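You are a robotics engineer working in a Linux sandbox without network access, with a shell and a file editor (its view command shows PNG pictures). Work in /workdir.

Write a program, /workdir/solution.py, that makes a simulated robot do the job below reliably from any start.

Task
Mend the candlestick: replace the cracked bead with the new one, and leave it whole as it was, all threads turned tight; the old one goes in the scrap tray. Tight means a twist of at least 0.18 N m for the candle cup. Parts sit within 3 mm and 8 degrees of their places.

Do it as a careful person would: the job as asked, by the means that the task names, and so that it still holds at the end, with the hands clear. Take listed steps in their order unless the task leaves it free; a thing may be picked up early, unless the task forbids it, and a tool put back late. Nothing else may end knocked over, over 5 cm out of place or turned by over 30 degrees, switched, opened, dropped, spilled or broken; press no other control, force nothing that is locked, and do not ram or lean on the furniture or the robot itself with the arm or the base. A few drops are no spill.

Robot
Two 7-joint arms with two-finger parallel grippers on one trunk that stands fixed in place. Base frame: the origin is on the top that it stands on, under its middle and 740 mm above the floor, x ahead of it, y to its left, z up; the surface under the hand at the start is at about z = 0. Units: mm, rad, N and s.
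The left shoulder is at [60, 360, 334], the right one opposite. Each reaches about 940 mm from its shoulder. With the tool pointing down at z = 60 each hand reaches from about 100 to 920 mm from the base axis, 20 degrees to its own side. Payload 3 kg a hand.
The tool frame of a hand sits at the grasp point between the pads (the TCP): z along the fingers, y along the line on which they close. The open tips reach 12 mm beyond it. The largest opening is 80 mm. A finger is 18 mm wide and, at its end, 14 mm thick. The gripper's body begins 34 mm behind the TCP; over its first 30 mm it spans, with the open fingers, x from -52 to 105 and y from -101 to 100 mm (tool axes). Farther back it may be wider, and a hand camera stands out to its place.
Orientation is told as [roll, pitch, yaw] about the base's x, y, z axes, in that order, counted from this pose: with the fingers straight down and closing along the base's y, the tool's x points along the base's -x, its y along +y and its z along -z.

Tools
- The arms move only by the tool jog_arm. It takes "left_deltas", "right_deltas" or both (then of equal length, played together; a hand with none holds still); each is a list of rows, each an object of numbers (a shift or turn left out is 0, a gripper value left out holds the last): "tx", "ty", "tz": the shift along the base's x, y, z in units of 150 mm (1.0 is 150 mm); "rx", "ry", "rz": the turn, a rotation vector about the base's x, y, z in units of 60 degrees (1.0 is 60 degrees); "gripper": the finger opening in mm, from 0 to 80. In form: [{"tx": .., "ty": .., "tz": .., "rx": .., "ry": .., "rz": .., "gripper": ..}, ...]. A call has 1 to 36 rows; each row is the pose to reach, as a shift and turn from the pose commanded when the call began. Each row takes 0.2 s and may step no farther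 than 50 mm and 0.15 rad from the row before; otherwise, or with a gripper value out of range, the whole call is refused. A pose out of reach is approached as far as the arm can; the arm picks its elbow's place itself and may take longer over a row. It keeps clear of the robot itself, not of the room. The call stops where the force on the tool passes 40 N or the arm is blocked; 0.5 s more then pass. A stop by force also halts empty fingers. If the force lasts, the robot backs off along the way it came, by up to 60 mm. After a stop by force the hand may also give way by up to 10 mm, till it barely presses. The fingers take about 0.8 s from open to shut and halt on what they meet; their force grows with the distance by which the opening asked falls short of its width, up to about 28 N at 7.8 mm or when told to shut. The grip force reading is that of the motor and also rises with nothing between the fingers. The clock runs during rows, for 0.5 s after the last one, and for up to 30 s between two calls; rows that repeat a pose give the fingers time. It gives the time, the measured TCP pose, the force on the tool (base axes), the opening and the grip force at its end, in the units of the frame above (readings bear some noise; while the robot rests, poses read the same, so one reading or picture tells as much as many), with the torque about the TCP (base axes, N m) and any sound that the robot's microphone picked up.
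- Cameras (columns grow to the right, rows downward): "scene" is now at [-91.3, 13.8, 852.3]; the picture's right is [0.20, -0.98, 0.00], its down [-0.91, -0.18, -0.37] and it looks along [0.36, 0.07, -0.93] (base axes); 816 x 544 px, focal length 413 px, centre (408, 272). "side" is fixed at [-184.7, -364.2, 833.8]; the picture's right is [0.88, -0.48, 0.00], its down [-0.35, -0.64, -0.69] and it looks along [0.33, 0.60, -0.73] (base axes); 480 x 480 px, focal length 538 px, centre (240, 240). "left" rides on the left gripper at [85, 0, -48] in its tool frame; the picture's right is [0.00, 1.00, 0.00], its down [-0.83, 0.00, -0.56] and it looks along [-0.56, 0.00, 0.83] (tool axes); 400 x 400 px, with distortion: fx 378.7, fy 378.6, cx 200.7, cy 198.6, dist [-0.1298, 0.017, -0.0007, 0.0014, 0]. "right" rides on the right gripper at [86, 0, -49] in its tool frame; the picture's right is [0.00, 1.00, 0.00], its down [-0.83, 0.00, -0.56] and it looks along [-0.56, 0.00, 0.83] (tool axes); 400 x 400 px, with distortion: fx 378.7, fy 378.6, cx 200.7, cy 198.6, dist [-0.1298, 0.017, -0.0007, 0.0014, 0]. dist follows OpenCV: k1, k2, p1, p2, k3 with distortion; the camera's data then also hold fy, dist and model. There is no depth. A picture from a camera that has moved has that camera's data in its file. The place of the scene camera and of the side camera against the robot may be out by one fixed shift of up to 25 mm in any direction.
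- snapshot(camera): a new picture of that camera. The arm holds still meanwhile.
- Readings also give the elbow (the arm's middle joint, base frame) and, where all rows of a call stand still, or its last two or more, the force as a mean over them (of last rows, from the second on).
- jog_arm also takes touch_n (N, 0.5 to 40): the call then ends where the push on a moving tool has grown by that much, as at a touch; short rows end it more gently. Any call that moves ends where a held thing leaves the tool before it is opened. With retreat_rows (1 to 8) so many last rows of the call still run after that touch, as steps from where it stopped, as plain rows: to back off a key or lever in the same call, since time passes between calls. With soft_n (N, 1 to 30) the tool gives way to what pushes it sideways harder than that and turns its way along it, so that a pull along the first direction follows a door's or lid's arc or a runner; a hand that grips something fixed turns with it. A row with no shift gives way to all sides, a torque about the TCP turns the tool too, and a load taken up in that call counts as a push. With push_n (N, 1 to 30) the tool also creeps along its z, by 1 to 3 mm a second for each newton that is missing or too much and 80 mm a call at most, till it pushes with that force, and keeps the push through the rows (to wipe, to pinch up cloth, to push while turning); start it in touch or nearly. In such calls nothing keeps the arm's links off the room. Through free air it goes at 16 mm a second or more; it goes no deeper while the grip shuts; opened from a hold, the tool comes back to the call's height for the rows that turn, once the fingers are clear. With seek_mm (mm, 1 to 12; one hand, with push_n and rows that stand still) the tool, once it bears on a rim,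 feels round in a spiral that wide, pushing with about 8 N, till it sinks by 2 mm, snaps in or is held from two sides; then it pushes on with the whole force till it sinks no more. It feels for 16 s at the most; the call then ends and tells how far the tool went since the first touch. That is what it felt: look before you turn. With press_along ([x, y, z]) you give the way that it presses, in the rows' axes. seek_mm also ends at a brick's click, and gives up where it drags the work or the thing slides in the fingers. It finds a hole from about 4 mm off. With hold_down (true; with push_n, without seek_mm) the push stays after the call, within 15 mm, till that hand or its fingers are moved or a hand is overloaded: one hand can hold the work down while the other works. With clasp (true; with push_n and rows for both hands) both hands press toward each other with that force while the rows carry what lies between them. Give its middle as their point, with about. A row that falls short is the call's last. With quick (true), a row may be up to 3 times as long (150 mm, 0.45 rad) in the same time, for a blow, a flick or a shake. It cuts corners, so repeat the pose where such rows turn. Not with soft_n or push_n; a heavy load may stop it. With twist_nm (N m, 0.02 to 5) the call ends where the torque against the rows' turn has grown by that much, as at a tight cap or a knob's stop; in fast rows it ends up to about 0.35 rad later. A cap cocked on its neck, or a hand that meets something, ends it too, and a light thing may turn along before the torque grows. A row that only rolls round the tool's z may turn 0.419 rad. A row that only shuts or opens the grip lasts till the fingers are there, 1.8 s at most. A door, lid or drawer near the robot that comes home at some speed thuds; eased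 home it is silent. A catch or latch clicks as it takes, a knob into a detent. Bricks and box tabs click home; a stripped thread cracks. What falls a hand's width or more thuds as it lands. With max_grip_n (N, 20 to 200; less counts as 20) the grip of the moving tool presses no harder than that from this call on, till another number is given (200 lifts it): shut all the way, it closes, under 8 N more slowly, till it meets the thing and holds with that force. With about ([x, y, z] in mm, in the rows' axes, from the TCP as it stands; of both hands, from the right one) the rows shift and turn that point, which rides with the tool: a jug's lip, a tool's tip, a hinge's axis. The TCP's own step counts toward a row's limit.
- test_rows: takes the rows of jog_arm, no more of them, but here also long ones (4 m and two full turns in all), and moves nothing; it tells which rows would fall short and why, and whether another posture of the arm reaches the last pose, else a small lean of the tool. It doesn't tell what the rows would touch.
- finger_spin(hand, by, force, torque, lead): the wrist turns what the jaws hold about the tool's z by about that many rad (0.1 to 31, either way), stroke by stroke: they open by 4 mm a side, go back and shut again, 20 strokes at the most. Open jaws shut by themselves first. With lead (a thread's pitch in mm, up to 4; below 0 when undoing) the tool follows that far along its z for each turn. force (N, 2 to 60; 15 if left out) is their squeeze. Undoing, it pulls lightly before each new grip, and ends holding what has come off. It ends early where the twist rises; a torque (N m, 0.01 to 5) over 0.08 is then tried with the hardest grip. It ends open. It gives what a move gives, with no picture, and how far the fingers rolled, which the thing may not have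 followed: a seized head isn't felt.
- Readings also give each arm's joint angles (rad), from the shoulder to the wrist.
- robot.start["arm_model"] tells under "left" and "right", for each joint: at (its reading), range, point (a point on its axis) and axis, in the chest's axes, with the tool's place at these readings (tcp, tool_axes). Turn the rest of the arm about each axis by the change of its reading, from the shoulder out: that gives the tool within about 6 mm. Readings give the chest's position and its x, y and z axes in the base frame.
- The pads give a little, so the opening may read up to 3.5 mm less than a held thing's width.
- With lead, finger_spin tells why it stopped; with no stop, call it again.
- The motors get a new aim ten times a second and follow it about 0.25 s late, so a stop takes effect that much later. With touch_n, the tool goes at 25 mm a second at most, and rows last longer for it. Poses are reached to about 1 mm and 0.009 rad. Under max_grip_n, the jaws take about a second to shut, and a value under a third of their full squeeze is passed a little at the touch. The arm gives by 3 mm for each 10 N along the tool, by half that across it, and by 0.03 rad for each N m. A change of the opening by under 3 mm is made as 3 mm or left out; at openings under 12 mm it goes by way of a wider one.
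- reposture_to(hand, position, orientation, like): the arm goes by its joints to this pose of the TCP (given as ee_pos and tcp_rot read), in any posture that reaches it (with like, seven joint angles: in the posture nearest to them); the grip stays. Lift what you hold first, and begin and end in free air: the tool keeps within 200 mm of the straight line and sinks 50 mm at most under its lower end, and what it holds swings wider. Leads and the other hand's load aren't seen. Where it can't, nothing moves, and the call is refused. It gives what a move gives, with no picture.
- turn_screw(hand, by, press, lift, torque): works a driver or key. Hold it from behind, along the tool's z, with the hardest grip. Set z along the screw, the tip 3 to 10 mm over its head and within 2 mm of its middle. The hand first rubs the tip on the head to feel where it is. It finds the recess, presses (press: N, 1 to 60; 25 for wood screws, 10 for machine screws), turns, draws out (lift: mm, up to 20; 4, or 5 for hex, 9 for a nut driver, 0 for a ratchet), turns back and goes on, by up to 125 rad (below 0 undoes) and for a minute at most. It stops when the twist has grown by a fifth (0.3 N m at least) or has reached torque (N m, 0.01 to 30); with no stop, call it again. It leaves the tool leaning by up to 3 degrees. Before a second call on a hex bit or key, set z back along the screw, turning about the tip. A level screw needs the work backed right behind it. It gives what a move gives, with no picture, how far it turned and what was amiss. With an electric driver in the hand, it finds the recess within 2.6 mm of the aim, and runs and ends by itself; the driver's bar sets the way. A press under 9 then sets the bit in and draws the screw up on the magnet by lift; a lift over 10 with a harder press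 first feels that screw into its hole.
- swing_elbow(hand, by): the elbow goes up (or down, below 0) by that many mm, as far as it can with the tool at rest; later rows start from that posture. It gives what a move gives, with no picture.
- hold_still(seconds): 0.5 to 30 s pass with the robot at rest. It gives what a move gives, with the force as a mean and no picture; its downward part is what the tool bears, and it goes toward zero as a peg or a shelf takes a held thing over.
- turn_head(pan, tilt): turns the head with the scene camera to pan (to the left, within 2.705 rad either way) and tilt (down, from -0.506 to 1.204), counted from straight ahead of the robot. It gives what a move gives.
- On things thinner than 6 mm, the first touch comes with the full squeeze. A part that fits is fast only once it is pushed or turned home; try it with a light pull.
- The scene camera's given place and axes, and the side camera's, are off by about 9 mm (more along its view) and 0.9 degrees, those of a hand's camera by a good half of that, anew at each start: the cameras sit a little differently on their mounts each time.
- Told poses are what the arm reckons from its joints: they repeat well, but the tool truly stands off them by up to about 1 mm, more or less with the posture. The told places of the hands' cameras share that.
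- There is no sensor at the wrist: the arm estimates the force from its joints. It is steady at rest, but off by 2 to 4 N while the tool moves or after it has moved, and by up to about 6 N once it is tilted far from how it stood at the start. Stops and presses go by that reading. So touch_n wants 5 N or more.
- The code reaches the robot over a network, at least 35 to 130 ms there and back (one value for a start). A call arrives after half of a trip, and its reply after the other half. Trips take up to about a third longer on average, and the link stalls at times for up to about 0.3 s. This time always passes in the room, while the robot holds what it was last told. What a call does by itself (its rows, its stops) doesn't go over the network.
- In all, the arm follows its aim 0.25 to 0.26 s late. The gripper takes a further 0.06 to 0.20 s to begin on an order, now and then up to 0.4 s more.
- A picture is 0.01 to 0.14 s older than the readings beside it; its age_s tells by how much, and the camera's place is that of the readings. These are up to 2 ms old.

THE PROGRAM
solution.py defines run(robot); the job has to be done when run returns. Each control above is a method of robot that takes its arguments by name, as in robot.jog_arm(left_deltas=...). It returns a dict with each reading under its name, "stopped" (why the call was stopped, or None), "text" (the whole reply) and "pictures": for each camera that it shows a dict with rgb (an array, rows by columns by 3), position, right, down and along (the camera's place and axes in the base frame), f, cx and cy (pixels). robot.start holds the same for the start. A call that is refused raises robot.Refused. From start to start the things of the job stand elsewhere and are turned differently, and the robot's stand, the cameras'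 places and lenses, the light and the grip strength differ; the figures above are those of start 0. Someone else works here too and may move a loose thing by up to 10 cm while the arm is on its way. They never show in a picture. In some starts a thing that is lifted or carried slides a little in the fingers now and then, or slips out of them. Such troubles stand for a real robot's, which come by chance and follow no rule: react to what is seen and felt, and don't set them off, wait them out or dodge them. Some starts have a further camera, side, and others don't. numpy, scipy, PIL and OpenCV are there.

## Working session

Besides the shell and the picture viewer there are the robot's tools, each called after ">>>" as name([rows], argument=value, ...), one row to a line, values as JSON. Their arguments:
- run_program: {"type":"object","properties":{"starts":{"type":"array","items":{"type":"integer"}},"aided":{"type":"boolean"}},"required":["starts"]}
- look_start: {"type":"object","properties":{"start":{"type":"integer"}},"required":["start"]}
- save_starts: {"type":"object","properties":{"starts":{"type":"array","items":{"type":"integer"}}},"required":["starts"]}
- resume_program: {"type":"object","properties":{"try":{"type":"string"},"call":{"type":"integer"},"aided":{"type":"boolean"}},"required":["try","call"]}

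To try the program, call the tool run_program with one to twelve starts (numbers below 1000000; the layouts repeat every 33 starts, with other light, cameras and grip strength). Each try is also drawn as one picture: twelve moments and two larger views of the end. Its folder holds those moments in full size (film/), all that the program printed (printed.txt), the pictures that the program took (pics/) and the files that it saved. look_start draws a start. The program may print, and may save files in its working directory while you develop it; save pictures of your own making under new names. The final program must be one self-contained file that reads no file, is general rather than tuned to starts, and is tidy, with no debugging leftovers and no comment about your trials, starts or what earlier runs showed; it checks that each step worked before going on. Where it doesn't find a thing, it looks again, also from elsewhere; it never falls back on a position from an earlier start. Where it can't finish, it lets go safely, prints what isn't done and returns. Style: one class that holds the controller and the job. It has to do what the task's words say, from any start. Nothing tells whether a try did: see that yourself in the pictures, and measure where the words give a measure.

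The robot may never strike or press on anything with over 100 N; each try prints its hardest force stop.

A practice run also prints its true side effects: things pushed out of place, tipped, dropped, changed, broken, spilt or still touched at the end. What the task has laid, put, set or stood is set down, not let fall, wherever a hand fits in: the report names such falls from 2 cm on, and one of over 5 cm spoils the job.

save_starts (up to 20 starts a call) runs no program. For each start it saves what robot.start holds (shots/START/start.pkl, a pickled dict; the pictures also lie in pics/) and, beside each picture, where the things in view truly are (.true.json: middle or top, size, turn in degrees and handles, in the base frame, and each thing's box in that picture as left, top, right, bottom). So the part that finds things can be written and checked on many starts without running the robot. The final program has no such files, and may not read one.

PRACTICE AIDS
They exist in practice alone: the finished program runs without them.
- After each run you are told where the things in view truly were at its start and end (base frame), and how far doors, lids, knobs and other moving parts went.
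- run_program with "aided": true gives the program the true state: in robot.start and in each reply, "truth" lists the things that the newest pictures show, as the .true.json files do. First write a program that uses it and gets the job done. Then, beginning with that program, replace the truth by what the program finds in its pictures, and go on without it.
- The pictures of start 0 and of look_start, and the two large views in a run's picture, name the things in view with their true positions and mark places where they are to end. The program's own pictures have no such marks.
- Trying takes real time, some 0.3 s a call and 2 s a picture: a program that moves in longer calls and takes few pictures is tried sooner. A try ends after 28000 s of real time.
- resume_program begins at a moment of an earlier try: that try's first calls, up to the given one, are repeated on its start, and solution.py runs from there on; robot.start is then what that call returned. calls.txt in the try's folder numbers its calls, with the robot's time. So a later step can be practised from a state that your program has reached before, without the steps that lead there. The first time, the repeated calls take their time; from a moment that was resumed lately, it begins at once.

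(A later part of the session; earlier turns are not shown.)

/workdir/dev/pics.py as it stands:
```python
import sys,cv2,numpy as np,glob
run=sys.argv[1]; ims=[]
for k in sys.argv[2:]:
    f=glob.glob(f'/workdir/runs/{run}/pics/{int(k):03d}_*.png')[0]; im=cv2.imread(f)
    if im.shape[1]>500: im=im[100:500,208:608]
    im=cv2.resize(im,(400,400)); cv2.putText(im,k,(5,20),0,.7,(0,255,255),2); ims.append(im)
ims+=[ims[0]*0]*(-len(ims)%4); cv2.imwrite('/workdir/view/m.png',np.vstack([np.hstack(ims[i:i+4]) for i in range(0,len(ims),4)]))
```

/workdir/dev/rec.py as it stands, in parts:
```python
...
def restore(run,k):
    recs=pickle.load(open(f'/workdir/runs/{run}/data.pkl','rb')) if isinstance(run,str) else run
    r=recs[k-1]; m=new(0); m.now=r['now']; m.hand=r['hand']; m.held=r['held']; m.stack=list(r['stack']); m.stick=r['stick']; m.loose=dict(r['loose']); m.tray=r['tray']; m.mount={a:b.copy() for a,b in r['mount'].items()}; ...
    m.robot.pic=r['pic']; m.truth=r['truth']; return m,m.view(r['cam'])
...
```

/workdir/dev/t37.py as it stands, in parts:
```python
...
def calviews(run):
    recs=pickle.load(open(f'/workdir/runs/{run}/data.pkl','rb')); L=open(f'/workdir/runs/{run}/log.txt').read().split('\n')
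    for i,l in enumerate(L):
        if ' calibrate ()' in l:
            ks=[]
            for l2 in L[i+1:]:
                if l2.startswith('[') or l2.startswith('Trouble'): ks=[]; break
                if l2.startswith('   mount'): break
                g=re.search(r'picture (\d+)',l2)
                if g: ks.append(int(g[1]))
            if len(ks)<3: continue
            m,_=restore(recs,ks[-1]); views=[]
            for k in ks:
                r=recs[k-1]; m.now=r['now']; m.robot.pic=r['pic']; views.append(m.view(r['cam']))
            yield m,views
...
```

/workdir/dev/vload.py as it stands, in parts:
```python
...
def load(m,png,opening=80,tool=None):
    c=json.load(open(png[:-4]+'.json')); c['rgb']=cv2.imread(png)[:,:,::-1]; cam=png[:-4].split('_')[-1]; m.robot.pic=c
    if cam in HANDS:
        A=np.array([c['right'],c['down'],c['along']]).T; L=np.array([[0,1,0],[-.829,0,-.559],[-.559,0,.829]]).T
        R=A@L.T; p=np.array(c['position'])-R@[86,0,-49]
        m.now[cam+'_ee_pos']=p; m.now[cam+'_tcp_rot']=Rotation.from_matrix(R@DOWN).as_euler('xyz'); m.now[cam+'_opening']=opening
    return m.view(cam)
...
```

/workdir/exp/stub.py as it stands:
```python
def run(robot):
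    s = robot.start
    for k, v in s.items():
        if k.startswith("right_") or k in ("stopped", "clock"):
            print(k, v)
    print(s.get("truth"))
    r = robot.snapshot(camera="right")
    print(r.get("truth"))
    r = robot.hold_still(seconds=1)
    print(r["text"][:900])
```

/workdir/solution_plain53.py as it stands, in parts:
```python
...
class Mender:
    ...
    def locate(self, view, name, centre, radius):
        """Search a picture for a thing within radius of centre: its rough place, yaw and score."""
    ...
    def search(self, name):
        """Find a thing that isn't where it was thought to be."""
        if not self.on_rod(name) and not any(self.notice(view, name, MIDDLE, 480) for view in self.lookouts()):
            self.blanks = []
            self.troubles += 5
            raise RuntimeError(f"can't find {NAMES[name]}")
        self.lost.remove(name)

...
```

View /workdir/view/m.png

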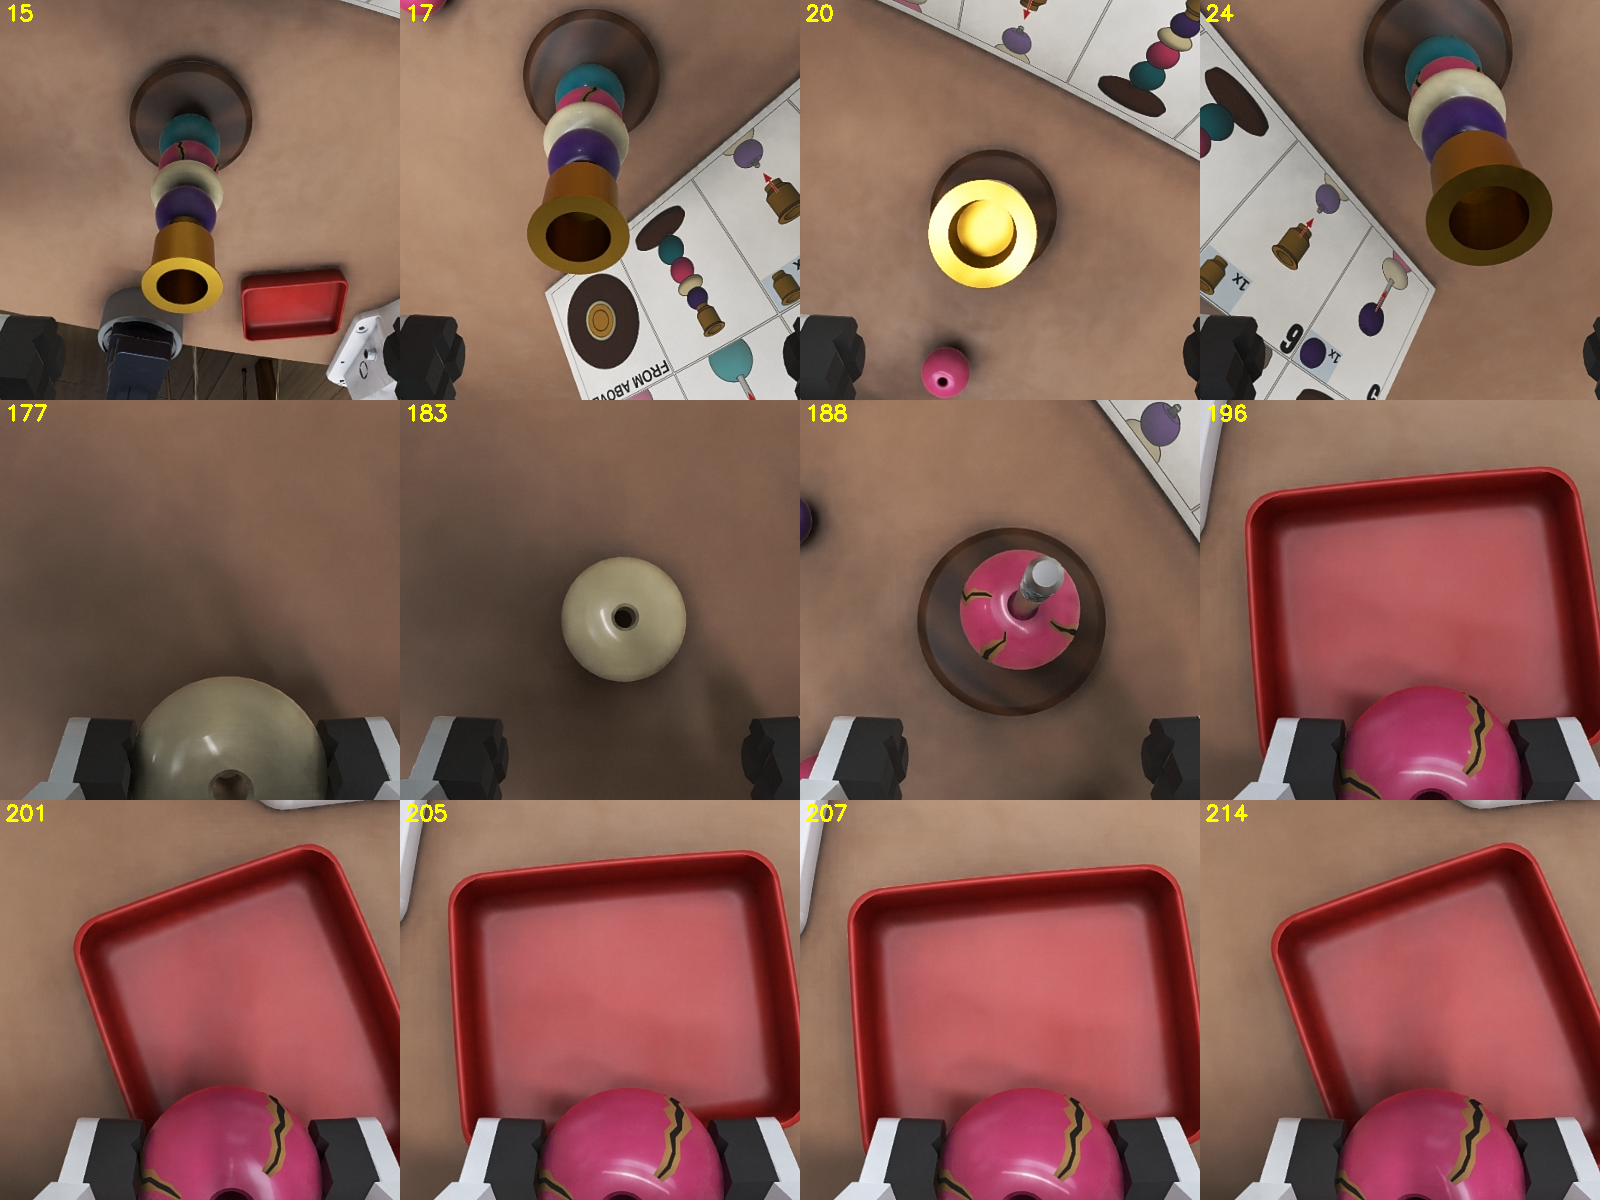

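```bash
cd /workdir; python3 dev/pics.py 053_start224 218 225 229 238 245 249 259 263 270 272 284 285 289 298 306 310; awk '{t=$2; if (NR>1 && NR<300) print $1, t-p, $4; p=t}' runs/053_start224/calls.txt | sed -n '170,290p' | awk '{printf "%s:%.1f:%s  ", $1,$2,substr($3,1,3)}'
```

```text
171:2.9:rep  172:0.0:sna  173:1.2:rep  174:0.0:sna  175:1.7:jog  176:2.3:rep  177:3.1:rep  178:2.2:rep  179:0.0:sna  180:3.2:rep  181:2.1:rep  182:2.4:rep  183:0.0:sna  184:4.1:jog  185:1.0:jog  186:1.1:jog  187:1.0:jog  188:1.3:jog  189:0.1:sna  190:1.9:rep  191:1.2:rep  192:1.1:rep  193:0.1:sna  194:1.7:jog  195:0.9:jog  196:2.6:jog  197:1.5:jog  198:1.7:jog  199:2.3:rep  200:1.1:rep  201:0.0:sna  202:2.1:jog  203:0.8:jog  204:2.1:jog  205:4.0:jog  206:0.9:jog  207:1.6:jog  208:0.0:sna  209:3.0:rep  210:1.3:rep  211:1.5:rep  212:0.1:sna  213:1.5:jog  214:0.7:jog  215:2.7:jog  216:1.6:jog  217:1.5:jog  218:1.5:rep  219:1.9:rep  220:1.3:rep  221:0.1:sna  222:3.6:rep  223:1.1:rep  224:1.0:rep  225:0.1:sna  226:3.4:jog  227:0.9:jog  228:1.1:jog  229:0.9:jog  230:1.3:jog  231:0.1:sna  232:2.0:rep  233:0.0:sna  234:1.7:jog  235:0.8:jog  236:2.6:jog  237:1.6:jog  238:1.6:jog  239:1.4:rep  240:1.6:rep  241:1.4:jog  242:1.5:jog  243:3.3:rep  244:0.1:sna  245:0.3:sna  246:2.9:rep  247:1.7:rep  248:1.9:rep  249:0.0:sna  250:1.7:jog  251:0.7:jog  252:2.6:jog  253:1.5:jog  254:1.7:jog  255:1.9:rep  256:1.2:rep  257:1.1:rep  258:0.0:sna  259:2.4:jog  260:0.7:jog  261:2.1:jog  262:2.4:jog  263:1.1:jog  264:1.6:jog  265:0.0:sna  266:2.9:rep  267:1.7:rep  268:1.7:rep  269:0.0:sna  270:1.7:jog  271:0.7:jog  272:2.6:jog  273:1.0:jog  274:1.7:jog  275:2.1:rep  276:2.1:rep  277:1.2:rep  278:0.1:sna  279:2.2:jog  280:0.7:jog  281:2.1:jog  282:1.8:jog  283:0.9:jog  284:1.4:jog  285:0.0:sna  286:2.8:rep  287:0.1:sna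  288:2.0:jog  289:0.8:jog  290:2.6:jog  291:1.6:jog  
```

View /workdir/view/m.png

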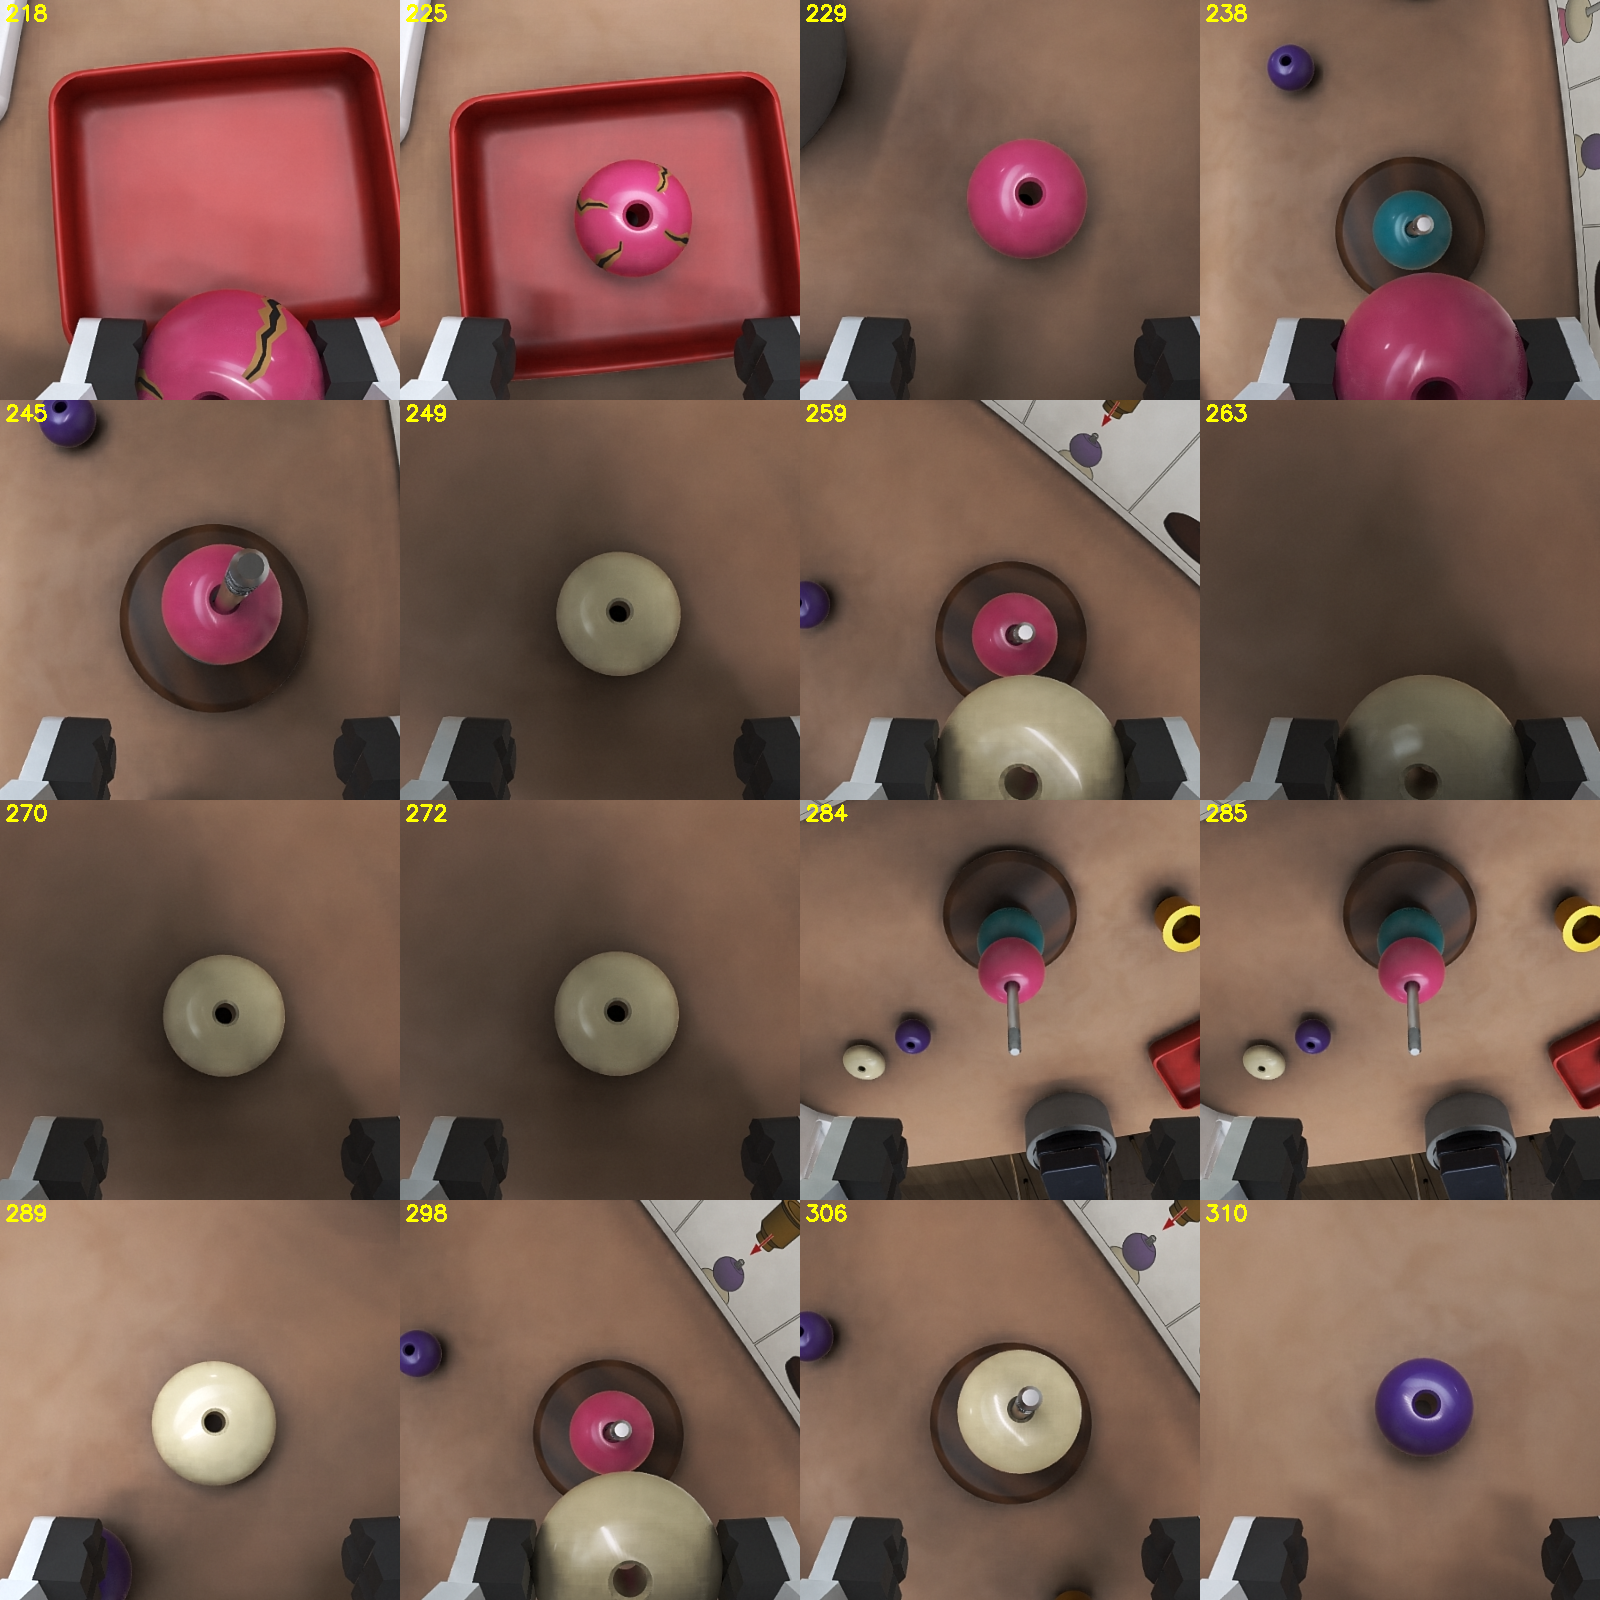

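```bash
cd /workdir; cp exp/stub.py solution.py
```

```text
(no output)
```

>>> resume_program(try="053_start224", call=242, aided=true)

```text
start 224: the program ran to its end; ended at 415 s after 2 calls; force stops 1, the hardest at 40 N; side effects: none; picture: runs/060_start224/film.png
truly, at the start (base frame, mm): candlestick foot middle [266.0, 6.0, 81.0], turned -63.0 degrees; large bead middle [266.0, 6.0, 51.0], turned -63.0 degrees; bead middle [133.0, -25.0, 18.0], turned 178.0 degrees; flat bead middle [266.0, 6.0, 117.0], turned -63.0 degrees; small bead middle [266.0, 6.0, 140.0], turned -63.0 degrees; candle cup middle [266.0, 6.0, 173.0], turned -63.0 degrees; cracked bead middle [266.0, 6.0, 90.0], turned -63.0 degrees; scrap tray top [74.0, -167.0, 4.0], turned -69.0 degrees; candlestick leaflet middle [481.0, 13.0, 133.0], turned -87.0 degrees
truly, at the end (base frame, mm): candlestick foot middle [267.0, 4.0, 81.0], turned -62.0 degrees; large bead middle [267.0, 4.0, 51.0], turned -62.0 degrees; bead middle [267.0, 5.0, 90.0], turned 162.0 degrees; flat bead middle [290.0, 76.0, 10.0], turned 39.0 degrees; small bead middle [179.0, 121.0, 13.0], turned 90.0 degrees; candle cup middle [241.0, -121.0, 20.0], turned 62.0 degrees; cracked bead middle [72.0, -166.0, 22.0], turned 74.0 degrees; scrap tray top [74.0, -167.0, 4.0], turned -69.0 degrees; candlestick leaflet middle [481.0, 13.0, 133.0], turned -87.0 degrees; scrap tray middle [74.0, -167.0, 12.0], turned -69.0 degrees
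0, 4.0], 'size': [114.0, 94.0], 'yaw': -69.0}, {'name': 'candlestick leaflet', 'centre': [481.0, 13.0, 133.0], 'size': [420.0, 193.0, 265.0], 'yaw': -87.0, 'tilt': 0, 'foot_top_z': [0.0, 265.0]}, {'name': 'scrap tray', 'centre': [74.0, -167.0, 12.0], 'size': [120.0, 100.0, 24.0], 'yaw': -69.0, 'tilt': 0, 'foot_top_z': [0.0, 24.0]}]
[{'name': 'candlestick foot', 'centre': [267.0, 4.0, 81.0], 'size': [103.0, 103.0, 162.0], 'yaw': -62.0, 'tilt': 0, 'foot_top_z': [0.0, 162.0]}, {'name': 'large bead', 'centre': [267.0, 4.0, 51.0], 'size': [46.0, 46.0, 42.0], 'yaw': -62.0, 'tilt': 0, 'foot_top_z': [30.0, 72.0]}, {'name': 'bead', 'centre': [267.0, 5.0, 90.0], 'size': [40.0, 40.0, 36.0], 'yaw': 162.0, 'tilt': 0, 'foot_top_z': [72.0, 108.0]}, {'name': 'flat bead', 'centre': [290.0, 76.0, 10.0], 'size': [44.0, 44.0, 19.0], 'yaw': 39.0, 'tilt': 0, 'foot_top_z': [0.0, 19.0]}, {'name': 'small bead', 'centre': [179.0, 121.0, 13.0], 'size': [34.0, 34.0, 26.0], 'yaw': 90.0, 'tilt': 0, 'foot_top_z': [0.0, 26.0]}, {'name': 'candle cup', 'centre': [241.0, -121.0, 20.0], 'size': [36.0, 36.0, 40.0], 'yaw': 62.0, 'tilt': 0, 'foot_top_z': [0.0, 40.0]}, {'name': 'cracked bead', 'centre': [72.0, -166.0, 22.0], 'size': [40.0, 40.0, 36.0], 'yaw': 74.0, 'tilt': 0, 'foot_top_z': [4.0, 40.0]}, {'name': 'scrap tray', 'top': [74.0, -167.0, 4.0], 'size': [114.0, 94.0], 'yaw': -69.0}, {'name': 'candlestick leaflet', 'centre': [481.0, 13.0, 133.0], 'size': [420.0, 193.0, 265.0], 'yaw': -87.0, 'tilt': 0, 'foot_top_z': [0.0, 265.0]}, {'name': 'scrap tray', 'centre': [74.0, -167.0, 12.0], 'size': [120.0, 100.0, 24.0], 'yaw': -69.0, 'tilt': 0, 'foot_top_z': [0.0, 24.0]}]
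clock: 414.6
left_ee_pos: [208.5, 4.2, 265.7]
left_tcp_rot: [0.124, 0.807, -2.304]
left_contact_force: [4.4, 0.3, -4.2]
left_mean force: [4.35, 0.27, -4.18]
left_moment: [0.13, 0.07, 0.04]
left_opening: 58.4
left_grip_force: 0.2
left_joint angles: [0.899, -0.161, 0.571, 2.459, -0.604, 1.346, -0.611]
left_elbow: [35.9, 318.0, 657.1]
right_ee_pos: [285.7, -517.2, 309.9]
right_tcp_rot: [0.492, 1.154, -0.166]
right_contact_force: [-2.3, -0.3, 2.0]
right_mean force: [-2.6, -0.36, 2.07]
right_moment: [0.13, -0.45, 0.02]
right_opening: 80.1
right_grip_force: 0.1
right_joint angles: [1.025, -0.218, -1.644, 2.246, -0.009, 2.077, 0.019]
right_elbow: [92.1, -466.1, 641.0]
chest position: [-0.0, -0.1, 334.0]
chest axes: [[1.0, 0.0, 0.0], [0.0, 1.0, 0.0], [0.0, 0.0, 1.0]]
head pan, tilt: [-0.002, 1.199]
stops so far: 1, the hardest at 40 N
```

```bash
cd /workdir; cat dev/rec.py; grep -c "scrap ()" runs/0[345]*/log.txt | awk -F: '{print $2}' | sort | uniq -c; grep -l "held thing left" runs/*/log.txt
```

```text
from vload import *
def restore(run,k):
    recs=pickle.load(open(f'/workdir/runs/{run}/data.pkl','rb')) if isinstance(run,str) else run
    r=recs[k-1]; m=new(0); m.now=r['now']; m.hand=r['hand']; m.held=r['held']; m.stack=list(r['stack']); m.stick=r['stick']; m.loose=dict(r['loose']); m.tray=r['tray']; m.mount={a:b.copy() for a,b in r['mount'].items()}; m.cast=dict(r['cast'])
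    m.robot.pic=r['pic']; m.truth=r['truth']; return m,m.view(r['cam'])
if __name__=='__main__':
    recs=pickle.load(open(f'/workdir/runs/{sys.argv[1]}/data.pkl','rb')); ims=[]
    for k in sys.argv[2:]:
        m,v=restore(recs,int(k))
        if m.held: print(k,m.sight_held(v),m.held)
        try: m.sight_stick(v) if np.linalg.norm(m.pose()[0][:2]-m.stick[:2])<60 else None
        except RuntimeError as e: print(e)
        im=draw(m,v,m.bodies(),k=1.6); cv2.putText(im,k,(5,20),0,.7,(0,255,255),2); ims.append(cv2.resize(im,(640,640)))
    sheet(ims,3)
      4 0
     44 1
     43 2
      1 3
      1 4
      1 6
runs/026_start25/log.txt
runs/027_start22/log.txt
runs/029_start43/log.txt
runs/033_start43/log.txt
runs/044_start149/log.txt
runs/046_start174/log.txt
```

```bash
cd /workdir; cat > solution.py <<'E'
def run(robot):
    print(robot.start["text"][:700])
    print([l for l in robot.start["text"].split("\n") if "stops so far" in l or "sound" in l])
E
grep -h -A3 -B3 "held thing left" runs/046_start174/log.txt runs/044_start149/log.txt | cut -c1-260
```

```text
   entered row 136 q [0.98, 0.24, 0.33, 2.64, -0.68, 0.96, -0.17] p [191.0, -86.2, 62.5] t=225
      [126] picture 18 right
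   held True (small, [0.39, -0.19, 0.22], [0.64, 0.0, -0.77]) world [191.38, -86.49, 62.59] tilt 0.3 true [191, -87, 62] y47 t0
      [127] jog_arm {'touch_n': 14} p[206.0, -114.8, 25.0] yaw 2.09 F[-1.5, 0.4, 1.4] M[0.05, -0.21, -0.13] op 0.0 [0.951, 0.333, 0.26, 2.67, -0.833, 0.855, -0.091] stopped in row 5 (right hand): the held thing left the tool; the commanded pose is now the meas
Trouble: the small bead has left the fingers.
[129] t=231 cpu=16 search (small) right
   entered row 11 q [1.12, -0.05, 0.29, 2.38, 0.02, 0.82, -1.48] p [137.8, 124.8, 244.2] t=234
--
      [170] jog_arm {'touch_n': 10} p[133.3, -30.0, 16.6] yaw 0.52 F[4.1, -1.3, -1.4] M[-0.04, 0.5, -0.16] op 54.3  None 
   seized (new, [3.5, 0.0, 1.64], [0.64, 0.0, -0.76]) op 38.5 grip 30.5 true [129, -32, 18] y69 t0 foot [99, 157, 81] y-99 t0
[172] t=288 cpu=30 thread () right
      [173] reposture_to {'hand': 'right'} p[144.6, 104.7, 142.7] yaw -0.03 F[1.1, 0.9, -0.6] M[-0.24, -0.04, -0.05] op 0.0 [1.833, 0.321, -0.66, 2.278, 0.935, 1.164, 0.56] stopped (right hand): the held thing left the tool; the commanded pose is now the measu
Trouble: the arm was stopped on its way: stopped (right hand): the held thing left the tool; the commanded pose is now the measured one.
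[175] t=292 cpu=30 search (new) right
   entered row 9 q [1.85, -0.04, -0.42, 2.36, -0.02, 0.82, -0.91] p [126.4, 129.9, 243.7] t=295
      [177] picture 28 right
```

>>> resume_program(try="053_start224", call=240)

```text
start 224: the program ran to its end; ended at 410 s after 0 calls; force stops 1, the hardest at 40 N; side effects: none; picture: runs/061_start224/film.png
truly, at the start (base frame, mm): candlestick foot middle [266.0, 6.0, 81.0], turned -63.0 degrees; large bead middle [266.0, 6.0, 51.0], turned -63.0 degrees; bead middle [133.0, -25.0, 18.0], turned 178.0 degrees; flat bead middle [266.0, 6.0, 117.0], turned -63.0 degrees; small bead middle [266.0, 6.0, 140.0], turned -63.0 degrees; candle cup middle [266.0, 6.0, 173.0], turned -63.0 degrees; cracked bead middle [266.0, 6.0, 90.0], turned -63.0 degrees; scrap tray top [74.0, -167.0, 4.0], turned -69.0 degrees; candlestick leaflet middle [481.0, 13.0, 133.0], turned -87.0 degrees
truly, at the end (base frame, mm): candlestick foot middle [267.0, 4.0, 81.0], turned -62.0 degrees; large bead middle [267.0, 4.0, 51.0], turned -62.0 degrees; bead middle [267.0, 5.0, 90.0], turned 162.0 degrees; flat bead middle [286.0, 62.0, 16.0], turned 29.0 degrees; small bead middle [179.0, 121.0, 13.0], turned 90.0 degrees; candle cup middle [241.0, -121.0, 20.0], turned 62.0 degrees; cracked bead middle [72.0, -166.0, 22.0], turned 74.0 degrees; scrap tray top [74.0, -167.0, 4.0], turned -69.0 degrees; candlestick leaflet middle [481.0, 13.0, 133.0], turned -87.0 degrees; scrap tray middle [74.0, -167.0, 12.0], turned -69.0 degrees
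clock: 410.1
left_ee_pos: [243.0, 31.6, 223.8]
left_tcp_rot: [0.124, 0.806, -2.304]
left_contact_force: [3.7, 0.8, -4.7]
left_moment: [0.02, -0.06, -0.05]
left_opening: 0.0
left_grip_force: 30.7
left_joint angles: [0.85, -0.134, 0.522, 2.562, -0.702, 1.211, -0.572]
left_elbow: [47.9, 311.0, 657.1]
right_ee_pos: [285.7, -517.1, 309.9]
right_tcp_rot: [0.492, 1.154, -0.166]
right_contact_force: [-2.6, -0.2, 2.2]
right_moment: [0.11, -0.49, 0.01]
right_opening: 80.1
right_grip_force: 0.0
right_joint angles: [1.025, -0.218, -1.642, 2.246, -0.009, 2.077, 0.019]
right_elbow: [92.1, -466.1, 641.0]
chest position: [-0.0, -0.1, 334.0]
chest axes: [[1.0, 0.0, 0.0], [0.0, 1.0, 0.0], [0.0, 0.0, 1.0]]
hea
['stops so far: 1, the hardest at 40 N']
```

>>> resume_program(try="053_start224", call=239)

```text
start 224: the program ran to its end; ended at 408 s after 0 calls; force stops 1, the hardest at 40 N; side effects: cs cream is still touched; picture: runs/062_start224/film.png
truly, at the start (base frame, mm): candlestick foot middle [266.0, 6.0, 81.0], turned -63.0 degrees; large bead middle [266.0, 6.0, 51.0], turned -63.0 degrees; bead middle [133.0, -25.0, 18.0], turned 178.0 degrees; flat bead middle [266.0, 6.0, 117.0], turned -63.0 degrees; small bead middle [266.0, 6.0, 140.0], turned -63.0 degrees; candle cup middle [266.0, 6.0, 173.0], turned -63.0 degrees; cracked bead middle [266.0, 6.0, 90.0], turned -63.0 degrees; scrap tray top [74.0, -167.0, 4.0], turned -69.0 degrees; candlestick leaflet middle [481.0, 13.0, 133.0], turned -87.0 degrees
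truly, at the end (base frame, mm): candlestick foot middle [267.0, 4.0, 81.0], turned -62.0 degrees; large bead middle [267.0, 4.0, 51.0], turned -62.0 degrees; bead middle [267.0, 5.0, 90.0], turned 163.0 degrees; flat bead middle [300.0, 144.0, 126.0], turned -58.0 degrees; small bead middle [179.0, 121.0, 13.0], turned 90.0 degrees; candle cup middle [241.0, -121.0, 20.0], turned 62.0 degrees; cracked bead middle [72.0, -166.0, 22.0], turned 74.0 degrees; scrap tray top [74.0, -167.0, 4.0], turned -69.0 degrees; candlestick leaflet middle [481.0, 13.0, 133.0], turned -87.0 degrees; scrap tray middle [74.0, -167.0, 12.0], turned -69.0 degrees
clock: 408.4
left_ee_pos: [298.7, 142.1, 133.1]
left_tcp_rot: [0.063, 0.768, -1.996]
left_contact_force: [2.9, 1.3, -5.3]
left_moment: [0.09, 0.06, -0.06]
left_opening: 42.0
left_grip_force: 39.4
left_joint angles: [0.499, 0.0, 0.536, 2.704, -0.775, 1.044, -0.375]
left_elbow: [101.9, 289.0, 650.1]
right_ee_pos: [285.7, -517.1, 309.9]
right_tcp_rot: [0.493, 1.154, -0.166]
right_contact_force: [-1.9, -0.3, 2.8]
right_moment: [0.12, -0.48, -0.01]
right_opening: 80.1
right_grip_force: 0.0
right_joint angles: [1.026, -0.218, -1.644, 2.246, -0.009, 2.077, 0.021]
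right_elbow: [92.1, -466.1, 641.0]
chest position: [-0.0, -0.1, 334.0]
chest axes: [[1.0, 0.0, 0.0], [0.0, 1.0, 0.0], [0.0, 0.0, 1.0]]
he
['stops so far: 1, the hardest at 40 N']
```

```bash
cd /workdir; cat dev/vload.py; for f in runs/0[345]*/log.txt; do n=$(grep -c "scrap ()" $f); [ $n -ge 3 ] && { echo $f; grep "locate tray" $f | cut -c1-120; }; done; for f in runs/0[45]*/log.txt; do grep -A4 "scrap ()" $f | grep "locate tray"; done | python3 -c "
import sys,re,numpy as np
d=[]
for l in sys.stdin:
    m=re.search(r'\(\[(.*?), (.*?), .*?\], (.*?), (.*?)\) true \[(.*?), (.*?), ',l)
    if m: d.append((np.hypot(float(m[1])-float(m[5]),float(m[2])-float(m[6])),float(m[4])))
d=np.array(d); print(len(d),np.percentile(d[:,0],[50,75,90,97,100]).round(1), d[:,1].min())"
```

```text
import sys,pickle,time,json,glob; sys.path.insert(0,'/workdir/dev')
import os
SRC=''.join(open(f).read() for f in sorted(glob.glob('/workdir/src/*.py')))
exec(SRC)
class Pic:
    class Refused(Exception): pass
    def __init__(s,n=0): s.start=pickle.load(open(f'/workdir/shots/{n}/start.pkl','rb'))
    def snapshot(s,camera): return {'pictures':{camera:s.pic}}
def new(n=0):
    m=Mender(Pic(n)); m.now=dict(m.now)
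    if not hasattr(m,'cast'): m.cast={}; m.mount={c:np.zeros(6) for c in('left','right','scene','side')}
    return m
def load(m,png,opening=80,tool=None):
    c=json.load(open(png[:-4]+'.json')); c['rgb']=cv2.imread(png)[:,:,::-1]; cam=png[:-4].split('_')[-1]; m.robot.pic=c
    if cam in HANDS:
        A=np.array([c['right'],c['down'],c['along']]).T; L=np.array([[0,1,0],[-.829,0,-.559],[-.559,0,.829]]).T
        R=A@L.T; p=np.array(c['position'])-R@[86,0,-49]
        m.now[cam+'_ee_pos']=p; m.now[cam+'_tcp_rot']=Rotation.from_matrix(R@DOWN).as_euler('xyz'); m.now[cam+'_opening']=opening
    return m.view(cam)
def draw(m,view,bodies,others=(),k=2,reach=3):
    im=cv2.resize(np.ascontiguousarray((255*(view['rgb'][:,:,::-1]/255)**.8).astype(np.uint8)),None,fx=k,fy=k,interpolation=cv2.INTER_CUBIC)
    for i,pts,n,col in m.outlines(view,bodies,others)[0]:
        uv=m.project(view,bodies[i][1]+pts@bodies[i][2].T); off,ok=m.edges(view,uv,n,col,reach)
        for p,nn,o,g in zip(uv,n,off,ok):
            q=((p+.5)*k-.5); e=((p+nn*o*5+.5)*k-.5)
            if g: cv2.line(im,tuple(np.round(q).astype(int)),tuple(np.round(e).astype(int)),(255,255,0),1)
            cv2.circle(im,tuple(np.round(q).astype(int)),1,(0,255,0) if g and abs(o)<1.2 else (0,0,255),-1)
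    return im
def sheet(ims,cols,out='/workdir/view/m.png'):
    ims=list(ims)+[ims[0]*0]*(-len(ims)%cols); cv2.imwrite(out,np.vstack([np.hstack(ims[i:i+cols]) for i in range(0,len(ims),cols)]))
runs/035_start39/log.txt
      locate tray ([134.62, -106.77, 0.0], -0.09, 0.78) true [139, -86, 4] y-5 tNone
      locate tray ([135.65, -94.89, 0.0], -0.09, 0.78) true [139, -86, 12] y-5 t0
      locate tray ([140.8, -84.44, 0.0], -0.01, 0.72) true [139, -86, 12] y-5 t0
      locate tray ([136.8, -79.44, 0.0], -0.07, 0.88) true [139, -86, 12] y-5 t0
      locate tray ([140.02, -83.59, 0.0], -0.07, 0.79) true [139, -86, 12] y-5 t0
      locate tray ([137.13, -84.04, 0.0], -0.05, 0.79) true [139, -86, 12] y-5 t0
runs/035_start52/log.txt
      locate tray ([54.34, 222.36, 0.0], 0.18, 0.77) true [70, 202, 4] y-169 tNone
      locate tray ([60.07, 212.55, 0.0], 0.18, 0.45) true [70, 202, 12] y-169 t0
      locate tray ([51.14, 249.5, 0.0], 0.26, 0.26) true [70, 202, 12] y-169 t0
      locate tray ([59.0, 197.25, 0.0], 0.20, 0.39) true [70, 202, 4] y-169 tNone
      locate tray ([70.07, 201.56, 0.0], 0.22, 0.79) true [70, 202, 12] y-169 t0
      locate tray ([69.54, 201.25, 0.0], 0.21, 0.83) true [70, 202, 12] y-169 t0
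runs/059_start224/log.txt
      locate tray ([79.07, -184.23, 0.0], 1.93, 0.81) true [74, -167, 4] y-69 tNone
      locate tray ([70.61, -171.33, 0.0], 1.93, 0.80) true [74, -167, 12] y-69 t0
      locate tray ([87.11, -178.69, 0.0], 0.28, 0.77) true [74, -167, 12] y-69 t0
      locate tray ([77.06, -170.05, 0.0], 1.92, 0.82) true [74, -167, 12] y-69 t0
      locate tray ([72.08, -171.39, 0.0], 1.91, 0.93) true [74, -167, 12] y-69 t0
      locate tray ([86.82, -177.96, 0.0], 0.32, 0.74) true [74, -167, 12] y-69 t0
      locate tray ([77.27, -169.47, 0.0], 1.91, 0.82) true [74, -167, 12] y-69 t0
      locate tray ([73.05, -171.22, 0.0], 1.84, 0.97) true [74, -167, 12] y-69 t0
75 [ 1.9  2.6  3.7  4.9 17.6] 0.74
```

```bash
cd /workdir; awk '{t=$2; print $1, t-p, $4; p=t}' runs/053_start224/calls.txt | sed -n '1,170p' | awk '{printf "%s:%.1f:%s ", $1,$2,substr($3,1,3); if ($3=="snapshot") printf "\n"}'; echo; grep -B1 -A12 "scrap ()" runs/059_start224/log.txt | cut -c1-210 | head -70
```

```text
1:1.5:rep 2:1.9:rep 3:2.0:rep 4:1.2:rep 5:1.5:tur 6:0.1:sna 
7:4.6:rep 8:1.7:rep 9:2.4:rep 10:2.5:rep 11:1.4:rep 12:0.1:sna 
13:3.7:rep 14:0.1:sna 
15:2.4:rep 16:0.0:sna 
17:2.6:rep 18:2.5:rep 19:0.0:sna 
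20:10.4:rep 21:0.1:sna 
22:2.8:rep 23:2.7:rep 24:0.1:sna 
25:3.8:rep 26:0.1:sna 
27:3.3:rep 28:3.2:rep 29:0.0:sna 
30:9.0:rep 31:0.1:sna 
32:1.3:jog 33:0.8:jog 34:2.6:jog 35:1.2:jog 36:3.7:jog 37:1.8:jog 38:1.4:jog 39:1.6:rep 40:0.0:sna 
41:1.7:jog 42:0.7:jog 43:2.6:jog 44:1.0:jog 45:3.5:jog 46:1.8:jog 47:1.6:jog 48:4.1:rep 49:0.1:sna 
50:1.5:jog 51:0.7:jog 52:2.6:jog 53:1.5:jog 54:3.6:jog 55:1.4:jog 56:1.5:jog 57:3.2:rep 58:2.8:rep 59:0.1:sna 
60:1.5:jog 61:0.8:jog 62:2.6:jog 63:2.0:jog 64:3.6:jog 65:1.3:jog 66:1.7:jog 67:3.1:rep 68:2.8:rep 69:0.0:sna 
70:1.6:jog 71:0.8:jog 72:2.6:jog 73:1.7:jog 74:3.5:jog 75:1.6:jog 76:1.6:jog 77:3.1:rep 78:2.7:rep 79:0.1:sna 
80:1.4:jog 81:0.8:jog 82:2.6:jog 83:1.2:jog 84:3.5:jog 85:1.4:jog 86:1.3:jog 87:3.1:rep 88:2.8:rep 89:0.1:sna 
90:1.5:jog 91:0.7:jog 92:2.6:jog 93:2.1:jog 94:3.6:jog 95:1.9:jog 96:1.4:jog 97:3.1:rep 98:2.8:rep 99:0.0:sna 
100:1.4:jog 101:0.8:jog 102:2.6:jog 103:1.6:jog 104:3.6:jog 105:1.3:jog 106:1.2:jog 107:0.0:sna 
108:1.6:jog 109:3.2:rep 110:1.8:rep 111:0.0:sna 
112:3.9:jog 113:1.0:jog 114:1.4:jog 115:1.0:jog 116:1.3:jog 117:0.1:sna 
118:3.0:rep 119:0.0:sna 
120:1.2:jog 121:0.8:jog 122:2.6:jog 123:1.1:jog 124:2.0:jog 125:2.3:rep 126:2.0:rep 127:1.5:rep 128:0.1:sna 
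129:3.6:jog 130:0.9:jog 131:1.1:jog 132:0.8:jog 133:1.4:jog 134:0.0:sna 
135:2.3:rep 136:1.6:rep 137:1.5:rep 138:0.0:sna 
139:1.4:jog 140:0.7:jog 141:2.6:jog 142:1.7:jog 143:2.6:jog 144:2.9:rep 145:1.3:rep 146:0.0:sna 
147:3.5:jog 148:0.9:jog 149:1.2:jog 150:1.1:jog 151:1.6:jog 152:0.0:sna 
153:2.2:rep 154:1.5:rep 155:1.8:rep 156:0.1:sna 
157:0.9:jog 158:0.7:jog 159:2.7:jog 160:1.6:jog 161:3.6:jog 162:1.8:rep 163:2.3:rep 164:0.1:sna 
165:3.3:rep 166:2.4:rep 167:2.7:rep 168:0.0:sna 
169:1.7:rep 170:3.4:rep 
   seized (cracked, [2.08, 0.0, 1.36], [0.64, 0.0, -0.76]) op 38.1 grip 38.4 true [266, 4, 90] y-60 t0 foot [266, 4, 81] y-61 t0
[152] t=267 cpu=32 scrap () left
      route 3
   entered row 1 q [1.11, 0.48, 0.22, 2.22, 1.0, 0.74, 0.71] p [110.4, -160.6, 67.0] t=271
      [156] picture 24 left
      locate tray ([87.11, -178.69, 0.0], 0.28, 0.77) true [74, -167, 12] y-69 t0
[156] t=271 cpu=33 scrap () left
      route 3
   entered row 6 q [0.16, 0.93, 1.08, 2.43, -2.53, 0.54, -1.43] p [87.2, -137.3, 67.6] t=280
      [161] picture 25 left
      locate tray ([77.06, -170.05, 0.0], 1.92, 0.82) true [74, -167, 12] y-69 t0
[161] t=280 cpu=33 scrap () left
      route 3
   entered row 1 q [0.32, 0.79, 0.94, 2.29, 0.17, 0.46, 1.24] p [117.0, -159.5, 67.6] t=288
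      [165] picture 26 left
      locate tray ([72.08, -171.39, 0.0], 1.91, 0.93) true [74, -167, 12] y-69 t0
[165] t=288 cpu=34 scrap () left
   entered row 1 q [0.33, 0.79, 0.94, 2.29, 0.17, 0.46, 1.24] p [112.1, -161.0, 67.5] t=289
      [167] picture 27 left
      locate tray ([86.82, -177.96, 0.0], 0.32, 0.74) true [74, -167, 12] y-69 t0
[167] t=289 cpu=34 scrap () left
      route 3
   entered row 6 q [0.16, 0.93, 1.09, 2.43, -2.52, 0.54, -1.43] p [87.0, -136.8, 67.9] t=297
      [171] picture 28 left
      locate tray ([77.27, -169.47, 0.0], 1.91, 0.82) true [74, -167, 12] y-69 t0
[171] t=297 cpu=34 scrap () left
      route 3
   entered row 1 q [0.31, 0.8, 0.95, 2.29, 0.15, 0.47, 1.26] p [117.3, -158.8, 67.1] t=304
      [175] picture 29 left
      locate tray ([73.05, -171.22, 0.0], 1.84, 0.97) true [74, -167, 12] y-69 t0
   held True (cracked, [1.63, 0.18, 0.72], [0.64, 0.0, -0.76]) world [115.6, -159.07, 67.6] tilt 0.2 true [115, -159, 68] y74 t14
      [176] jog_arm {'touch_n': 14} p[80.1, -169.3, 30.5] yaw 0.27 F[1.1, 0.8, -1.0] M[0.1, 0.13, 0.08] op 37.1  None 
      [177] jog_arm {'touch_n': 10} p[74.7, -171.4, 24.2] yaw 0.27 F[2.2, 1.4, -0.1] M[0.02, 0.23, 0.08] op 37.1  None 
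      [178] jog_arm {'touch_n': 6} p[74.5, -171.4, 23.2] yaw 0.27 F[1.3, 0.9, 1.2] M[0.06, 0.08, 0.04] op 37.1 [0.469, 0.906, 0.864, 2.251, 0.138, 0.344, 1.274] stopped in row 3 (left hand): the force on the to
      [181] picture 30 left
      locate cracked ([67.74, -169.09, 18.0], 0.00, 0.84) true [73, -167, 22] y75 t0
   loose cracked ([72.45, -166.67, 22.0], [0.0, -0.0, 1.0]) true [73, -167, 22] y75 t0
[181] t=312 cpu=37 pick (new) left
```

>>> resume_program(try="053_start224", call=175)

```text
start 224: the program ran to its end; ended at 312 s after 0 calls; force stops 1, the hardest at 40 N; side effects: cs cracked is still touched; picture: runs/063_start224/film.png
truly, at the start (base frame, mm): candlestick foot middle [266.0, 6.0, 81.0], turned -63.0 degrees; large bead middle [266.0, 6.0, 51.0], turned -63.0 degrees; bead middle [133.0, -25.0, 18.0], turned 178.0 degrees; flat bead middle [266.0, 6.0, 117.0], turned -63.0 degrees; small bead middle [266.0, 6.0, 140.0], turned -63.0 degrees; candle cup middle [266.0, 6.0, 173.0], turned -63.0 degrees; cracked bead middle [266.0, 6.0, 90.0], turned -63.0 degrees; scrap tray top [74.0, -167.0, 4.0], turned -69.0 degrees; candlestick leaflet middle [481.0, 13.0, 133.0], turned -87.0 degrees
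truly, at the end (base frame, mm): candlestick foot middle [267.0, 4.0, 81.0], turned -62.0 degrees; large bead middle [267.0, 4.0, 51.0], turned -62.0 degrees; bead middle [133.0, -25.0, 18.0], turned 178.0 degrees; flat bead middle [271.0, 206.0, 10.0], turned -61.0 degrees; small bead middle [179.0, 121.0, 13.0], turned 90.0 degrees; candle cup middle [241.0, -121.0, 20.0], turned 62.0 degrees; cracked bead middle [112.0, -160.0, 96.0], turned 73.0 degrees; scrap tray top [74.0, -167.0, 4.0], turned -69.0 degrees; scrap tray middle [74.0, -167.0, 12.0], turned -69.0 degrees; candlestick leaflet middle [481.0, 13.0, 133.0], turned -87.0 degrees
clock: 312.2
left_ee_pos: [111.2, -159.8, 97.8]
left_tcp_rot: [0.007, 0.702, 0.265]
left_contact_force: [-1.0, -0.6, -2.1]
left_moment: [0.2, 0.2, -0.13]
left_opening: 37.8
left_grip_force: 37.9
left_joint angles: [0.26, 0.742, 1.023, 2.313, 0.164, 0.504, 1.29]
left_elbow: [278.9, 229.0, 538.1]
right_ee_pos: [285.7, -517.1, 309.9]
right_tcp_rot: [0.492, 1.154, -0.166]
right_contact_force: [-1.2, 0.7, 3.1]
right_moment: [0.1, -0.55, 0.01]
right_opening: 80.1
right_grip_force: 0.0
right_joint angles: [1.026, -0.218, -1.644, 2.246, -0.009, 2.077, 0.019]
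right_elbow: [92.1, -466.1, 641.0]
left joints allow a turn about the tool's z of: [5.76, -1.222]
chest position: [-0.0, -0.1, 334.0]
chest axe
['stops so far: 1, the hardest at 40 N']
```

```bash
cd /workdir; cat > dev/tray.py <<'E'
from rec import *
import re
rows=[]
for d in sorted(glob.glob('/workdir/runs/0[3-5]*/data.pkl')):
    run=d.split('/')[-2]
    if int(run[:3])<33: continue
    L=open(d.replace('data.pkl','log.txt')).read().split('\n'); ks=[]; inside=False
    for l in L:
        if l.startswith('['): inside=' scrap ' in l; got=False
        m=re.search(r'picture (\d+) ',l)
        if inside and m and not got: ks.append(int(m[1])); got=True
    if not ks: continue
    recs=pickle.load(open(d,'rb'))
    for k in ks:
        rows.append((run,k,recs[k-1],recs[min(k,len(recs)-1)]['truth'].get('scrap tray')))
pickle.dump(rows,open('/tmp/tray.pkl','wb')); print(len(rows))
E
cd dev; python3 tray.py; cat > tray2.py <<'E'
from rec import *
rows=pickle.load(open('/tmp/tray.pkl','rb')); E=[]
for run,k,r,t in rows:
    if not t or r['tray'] is None: continue
    m,v=restore([r],1)
    if isinstance(next(iter(m.cast.values()),0),dict): continue
    p,yaw,s=m.locate(v,'tray',np.array([*m.tray[:2],0]),130)
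    c=np.array((t.get('centre') or t['top'])[:2]); e=np.linalg.norm(p[:2]-c); dy=(math.degrees(yaw)-t['yaw']+90)%180-90
    E.append(e)
    if e>4.5 or abs(dy)>8 or s<0.6: print(run,k,'err %.1f yaw %.0f score %.2f'%(e,dy,s),'before %.1f %.0f'%(np.linalg.norm(m.tray[:2]-c),(math.degrees(m.tray[2])-t['yaw']+90)%180-90))
print(len(E),np.percentile(E,[50,75,90,97,100]).round(1))
E
python3 tray2.py
```

```text
137
035_start39 29 err 6.9 yaw 1 score 0.88 before 2.4 5
035_start52 37 err 14.5 yaw -1 score 0.45 before 25.7 -1
044_start148 27 err 4.9 yaw 0 score 0.85 before 13.1 2
046_start174 27 err 4.0 yaw 10 score 0.82 before 4.3 2
059_start224 24 err 17.6 yaw 85 score 0.77 before 5.5 -0
059_start224 26 err 4.8 yaw -1 score 0.93 before 4.3 -1
059_start224 27 err 16.9 yaw 87 score 0.74 before 4.8 -1
137 [ 1.8  2.6  3.4  4.9 17.6]
```

```bash
cd /workdir; cat > solution.py <<'E'
def run(robot):
    print(robot.start.get("stopped"), [l for l in robot.start["text"].split("\n") if "stops so far" in l or "sound" in l])
E
```

```text
(no output)
```

>>> resume_program(try="053_start224", call=40)

```text
start 224: the program ran to its end; ended at 82 s after 0 calls; force stops 0; side effects: none; picture: runs/064_start224/film.png
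truly, at the start (base frame, mm): candlestick foot middle [266.0, 6.0, 81.0], turned -63.0 degrees; large bead middle [266.0, 6.0, 51.0], turned -63.0 degrees; bead middle [133.0, -25.0, 18.0], turned 178.0 degrees; flat bead middle [266.0, 6.0, 117.0], turned -63.0 degrees; small bead middle [266.0, 6.0, 140.0], turned -63.0 degrees; candle cup middle [266.0, 6.0, 173.0], turned -63.0 degrees; cracked bead middle [266.0, 6.0, 90.0], turned -63.0 degrees; scrap tray top [74.0, -167.0, 4.0], turned -69.0 degrees; candlestick leaflet middle [481.0, 13.0, 133.0], turned -87.0 degrees
truly, at the end (base frame, mm): candlestick foot middle [266.0, 6.0, 81.0], turned -63.0 degrees; large bead middle [266.0, 6.0, 51.0], turned -63.0 degrees; bead middle [133.0, -25.0, 18.0], turned 178.0 degrees; flat bead middle [266.0, 6.0, 118.0], turned -62.0 degrees; small bead middle [266.0, 6.0, 140.0], turned -62.0 degrees; candle cup middle [266.0, 6.0, 173.0], turned -12.0 degrees; cracked bead middle [266.0, 6.0, 90.0], turned -62.0 degrees; scrap tray top [74.0, -167.0, 4.0], turned -69.0 degrees; candlestick leaflet middle [481.0, 13.0, 133.0], turned -87.0 degrees; scrap tray middle [74.0, -167.0, 12.0], turned -69.0 degrees
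None []
```

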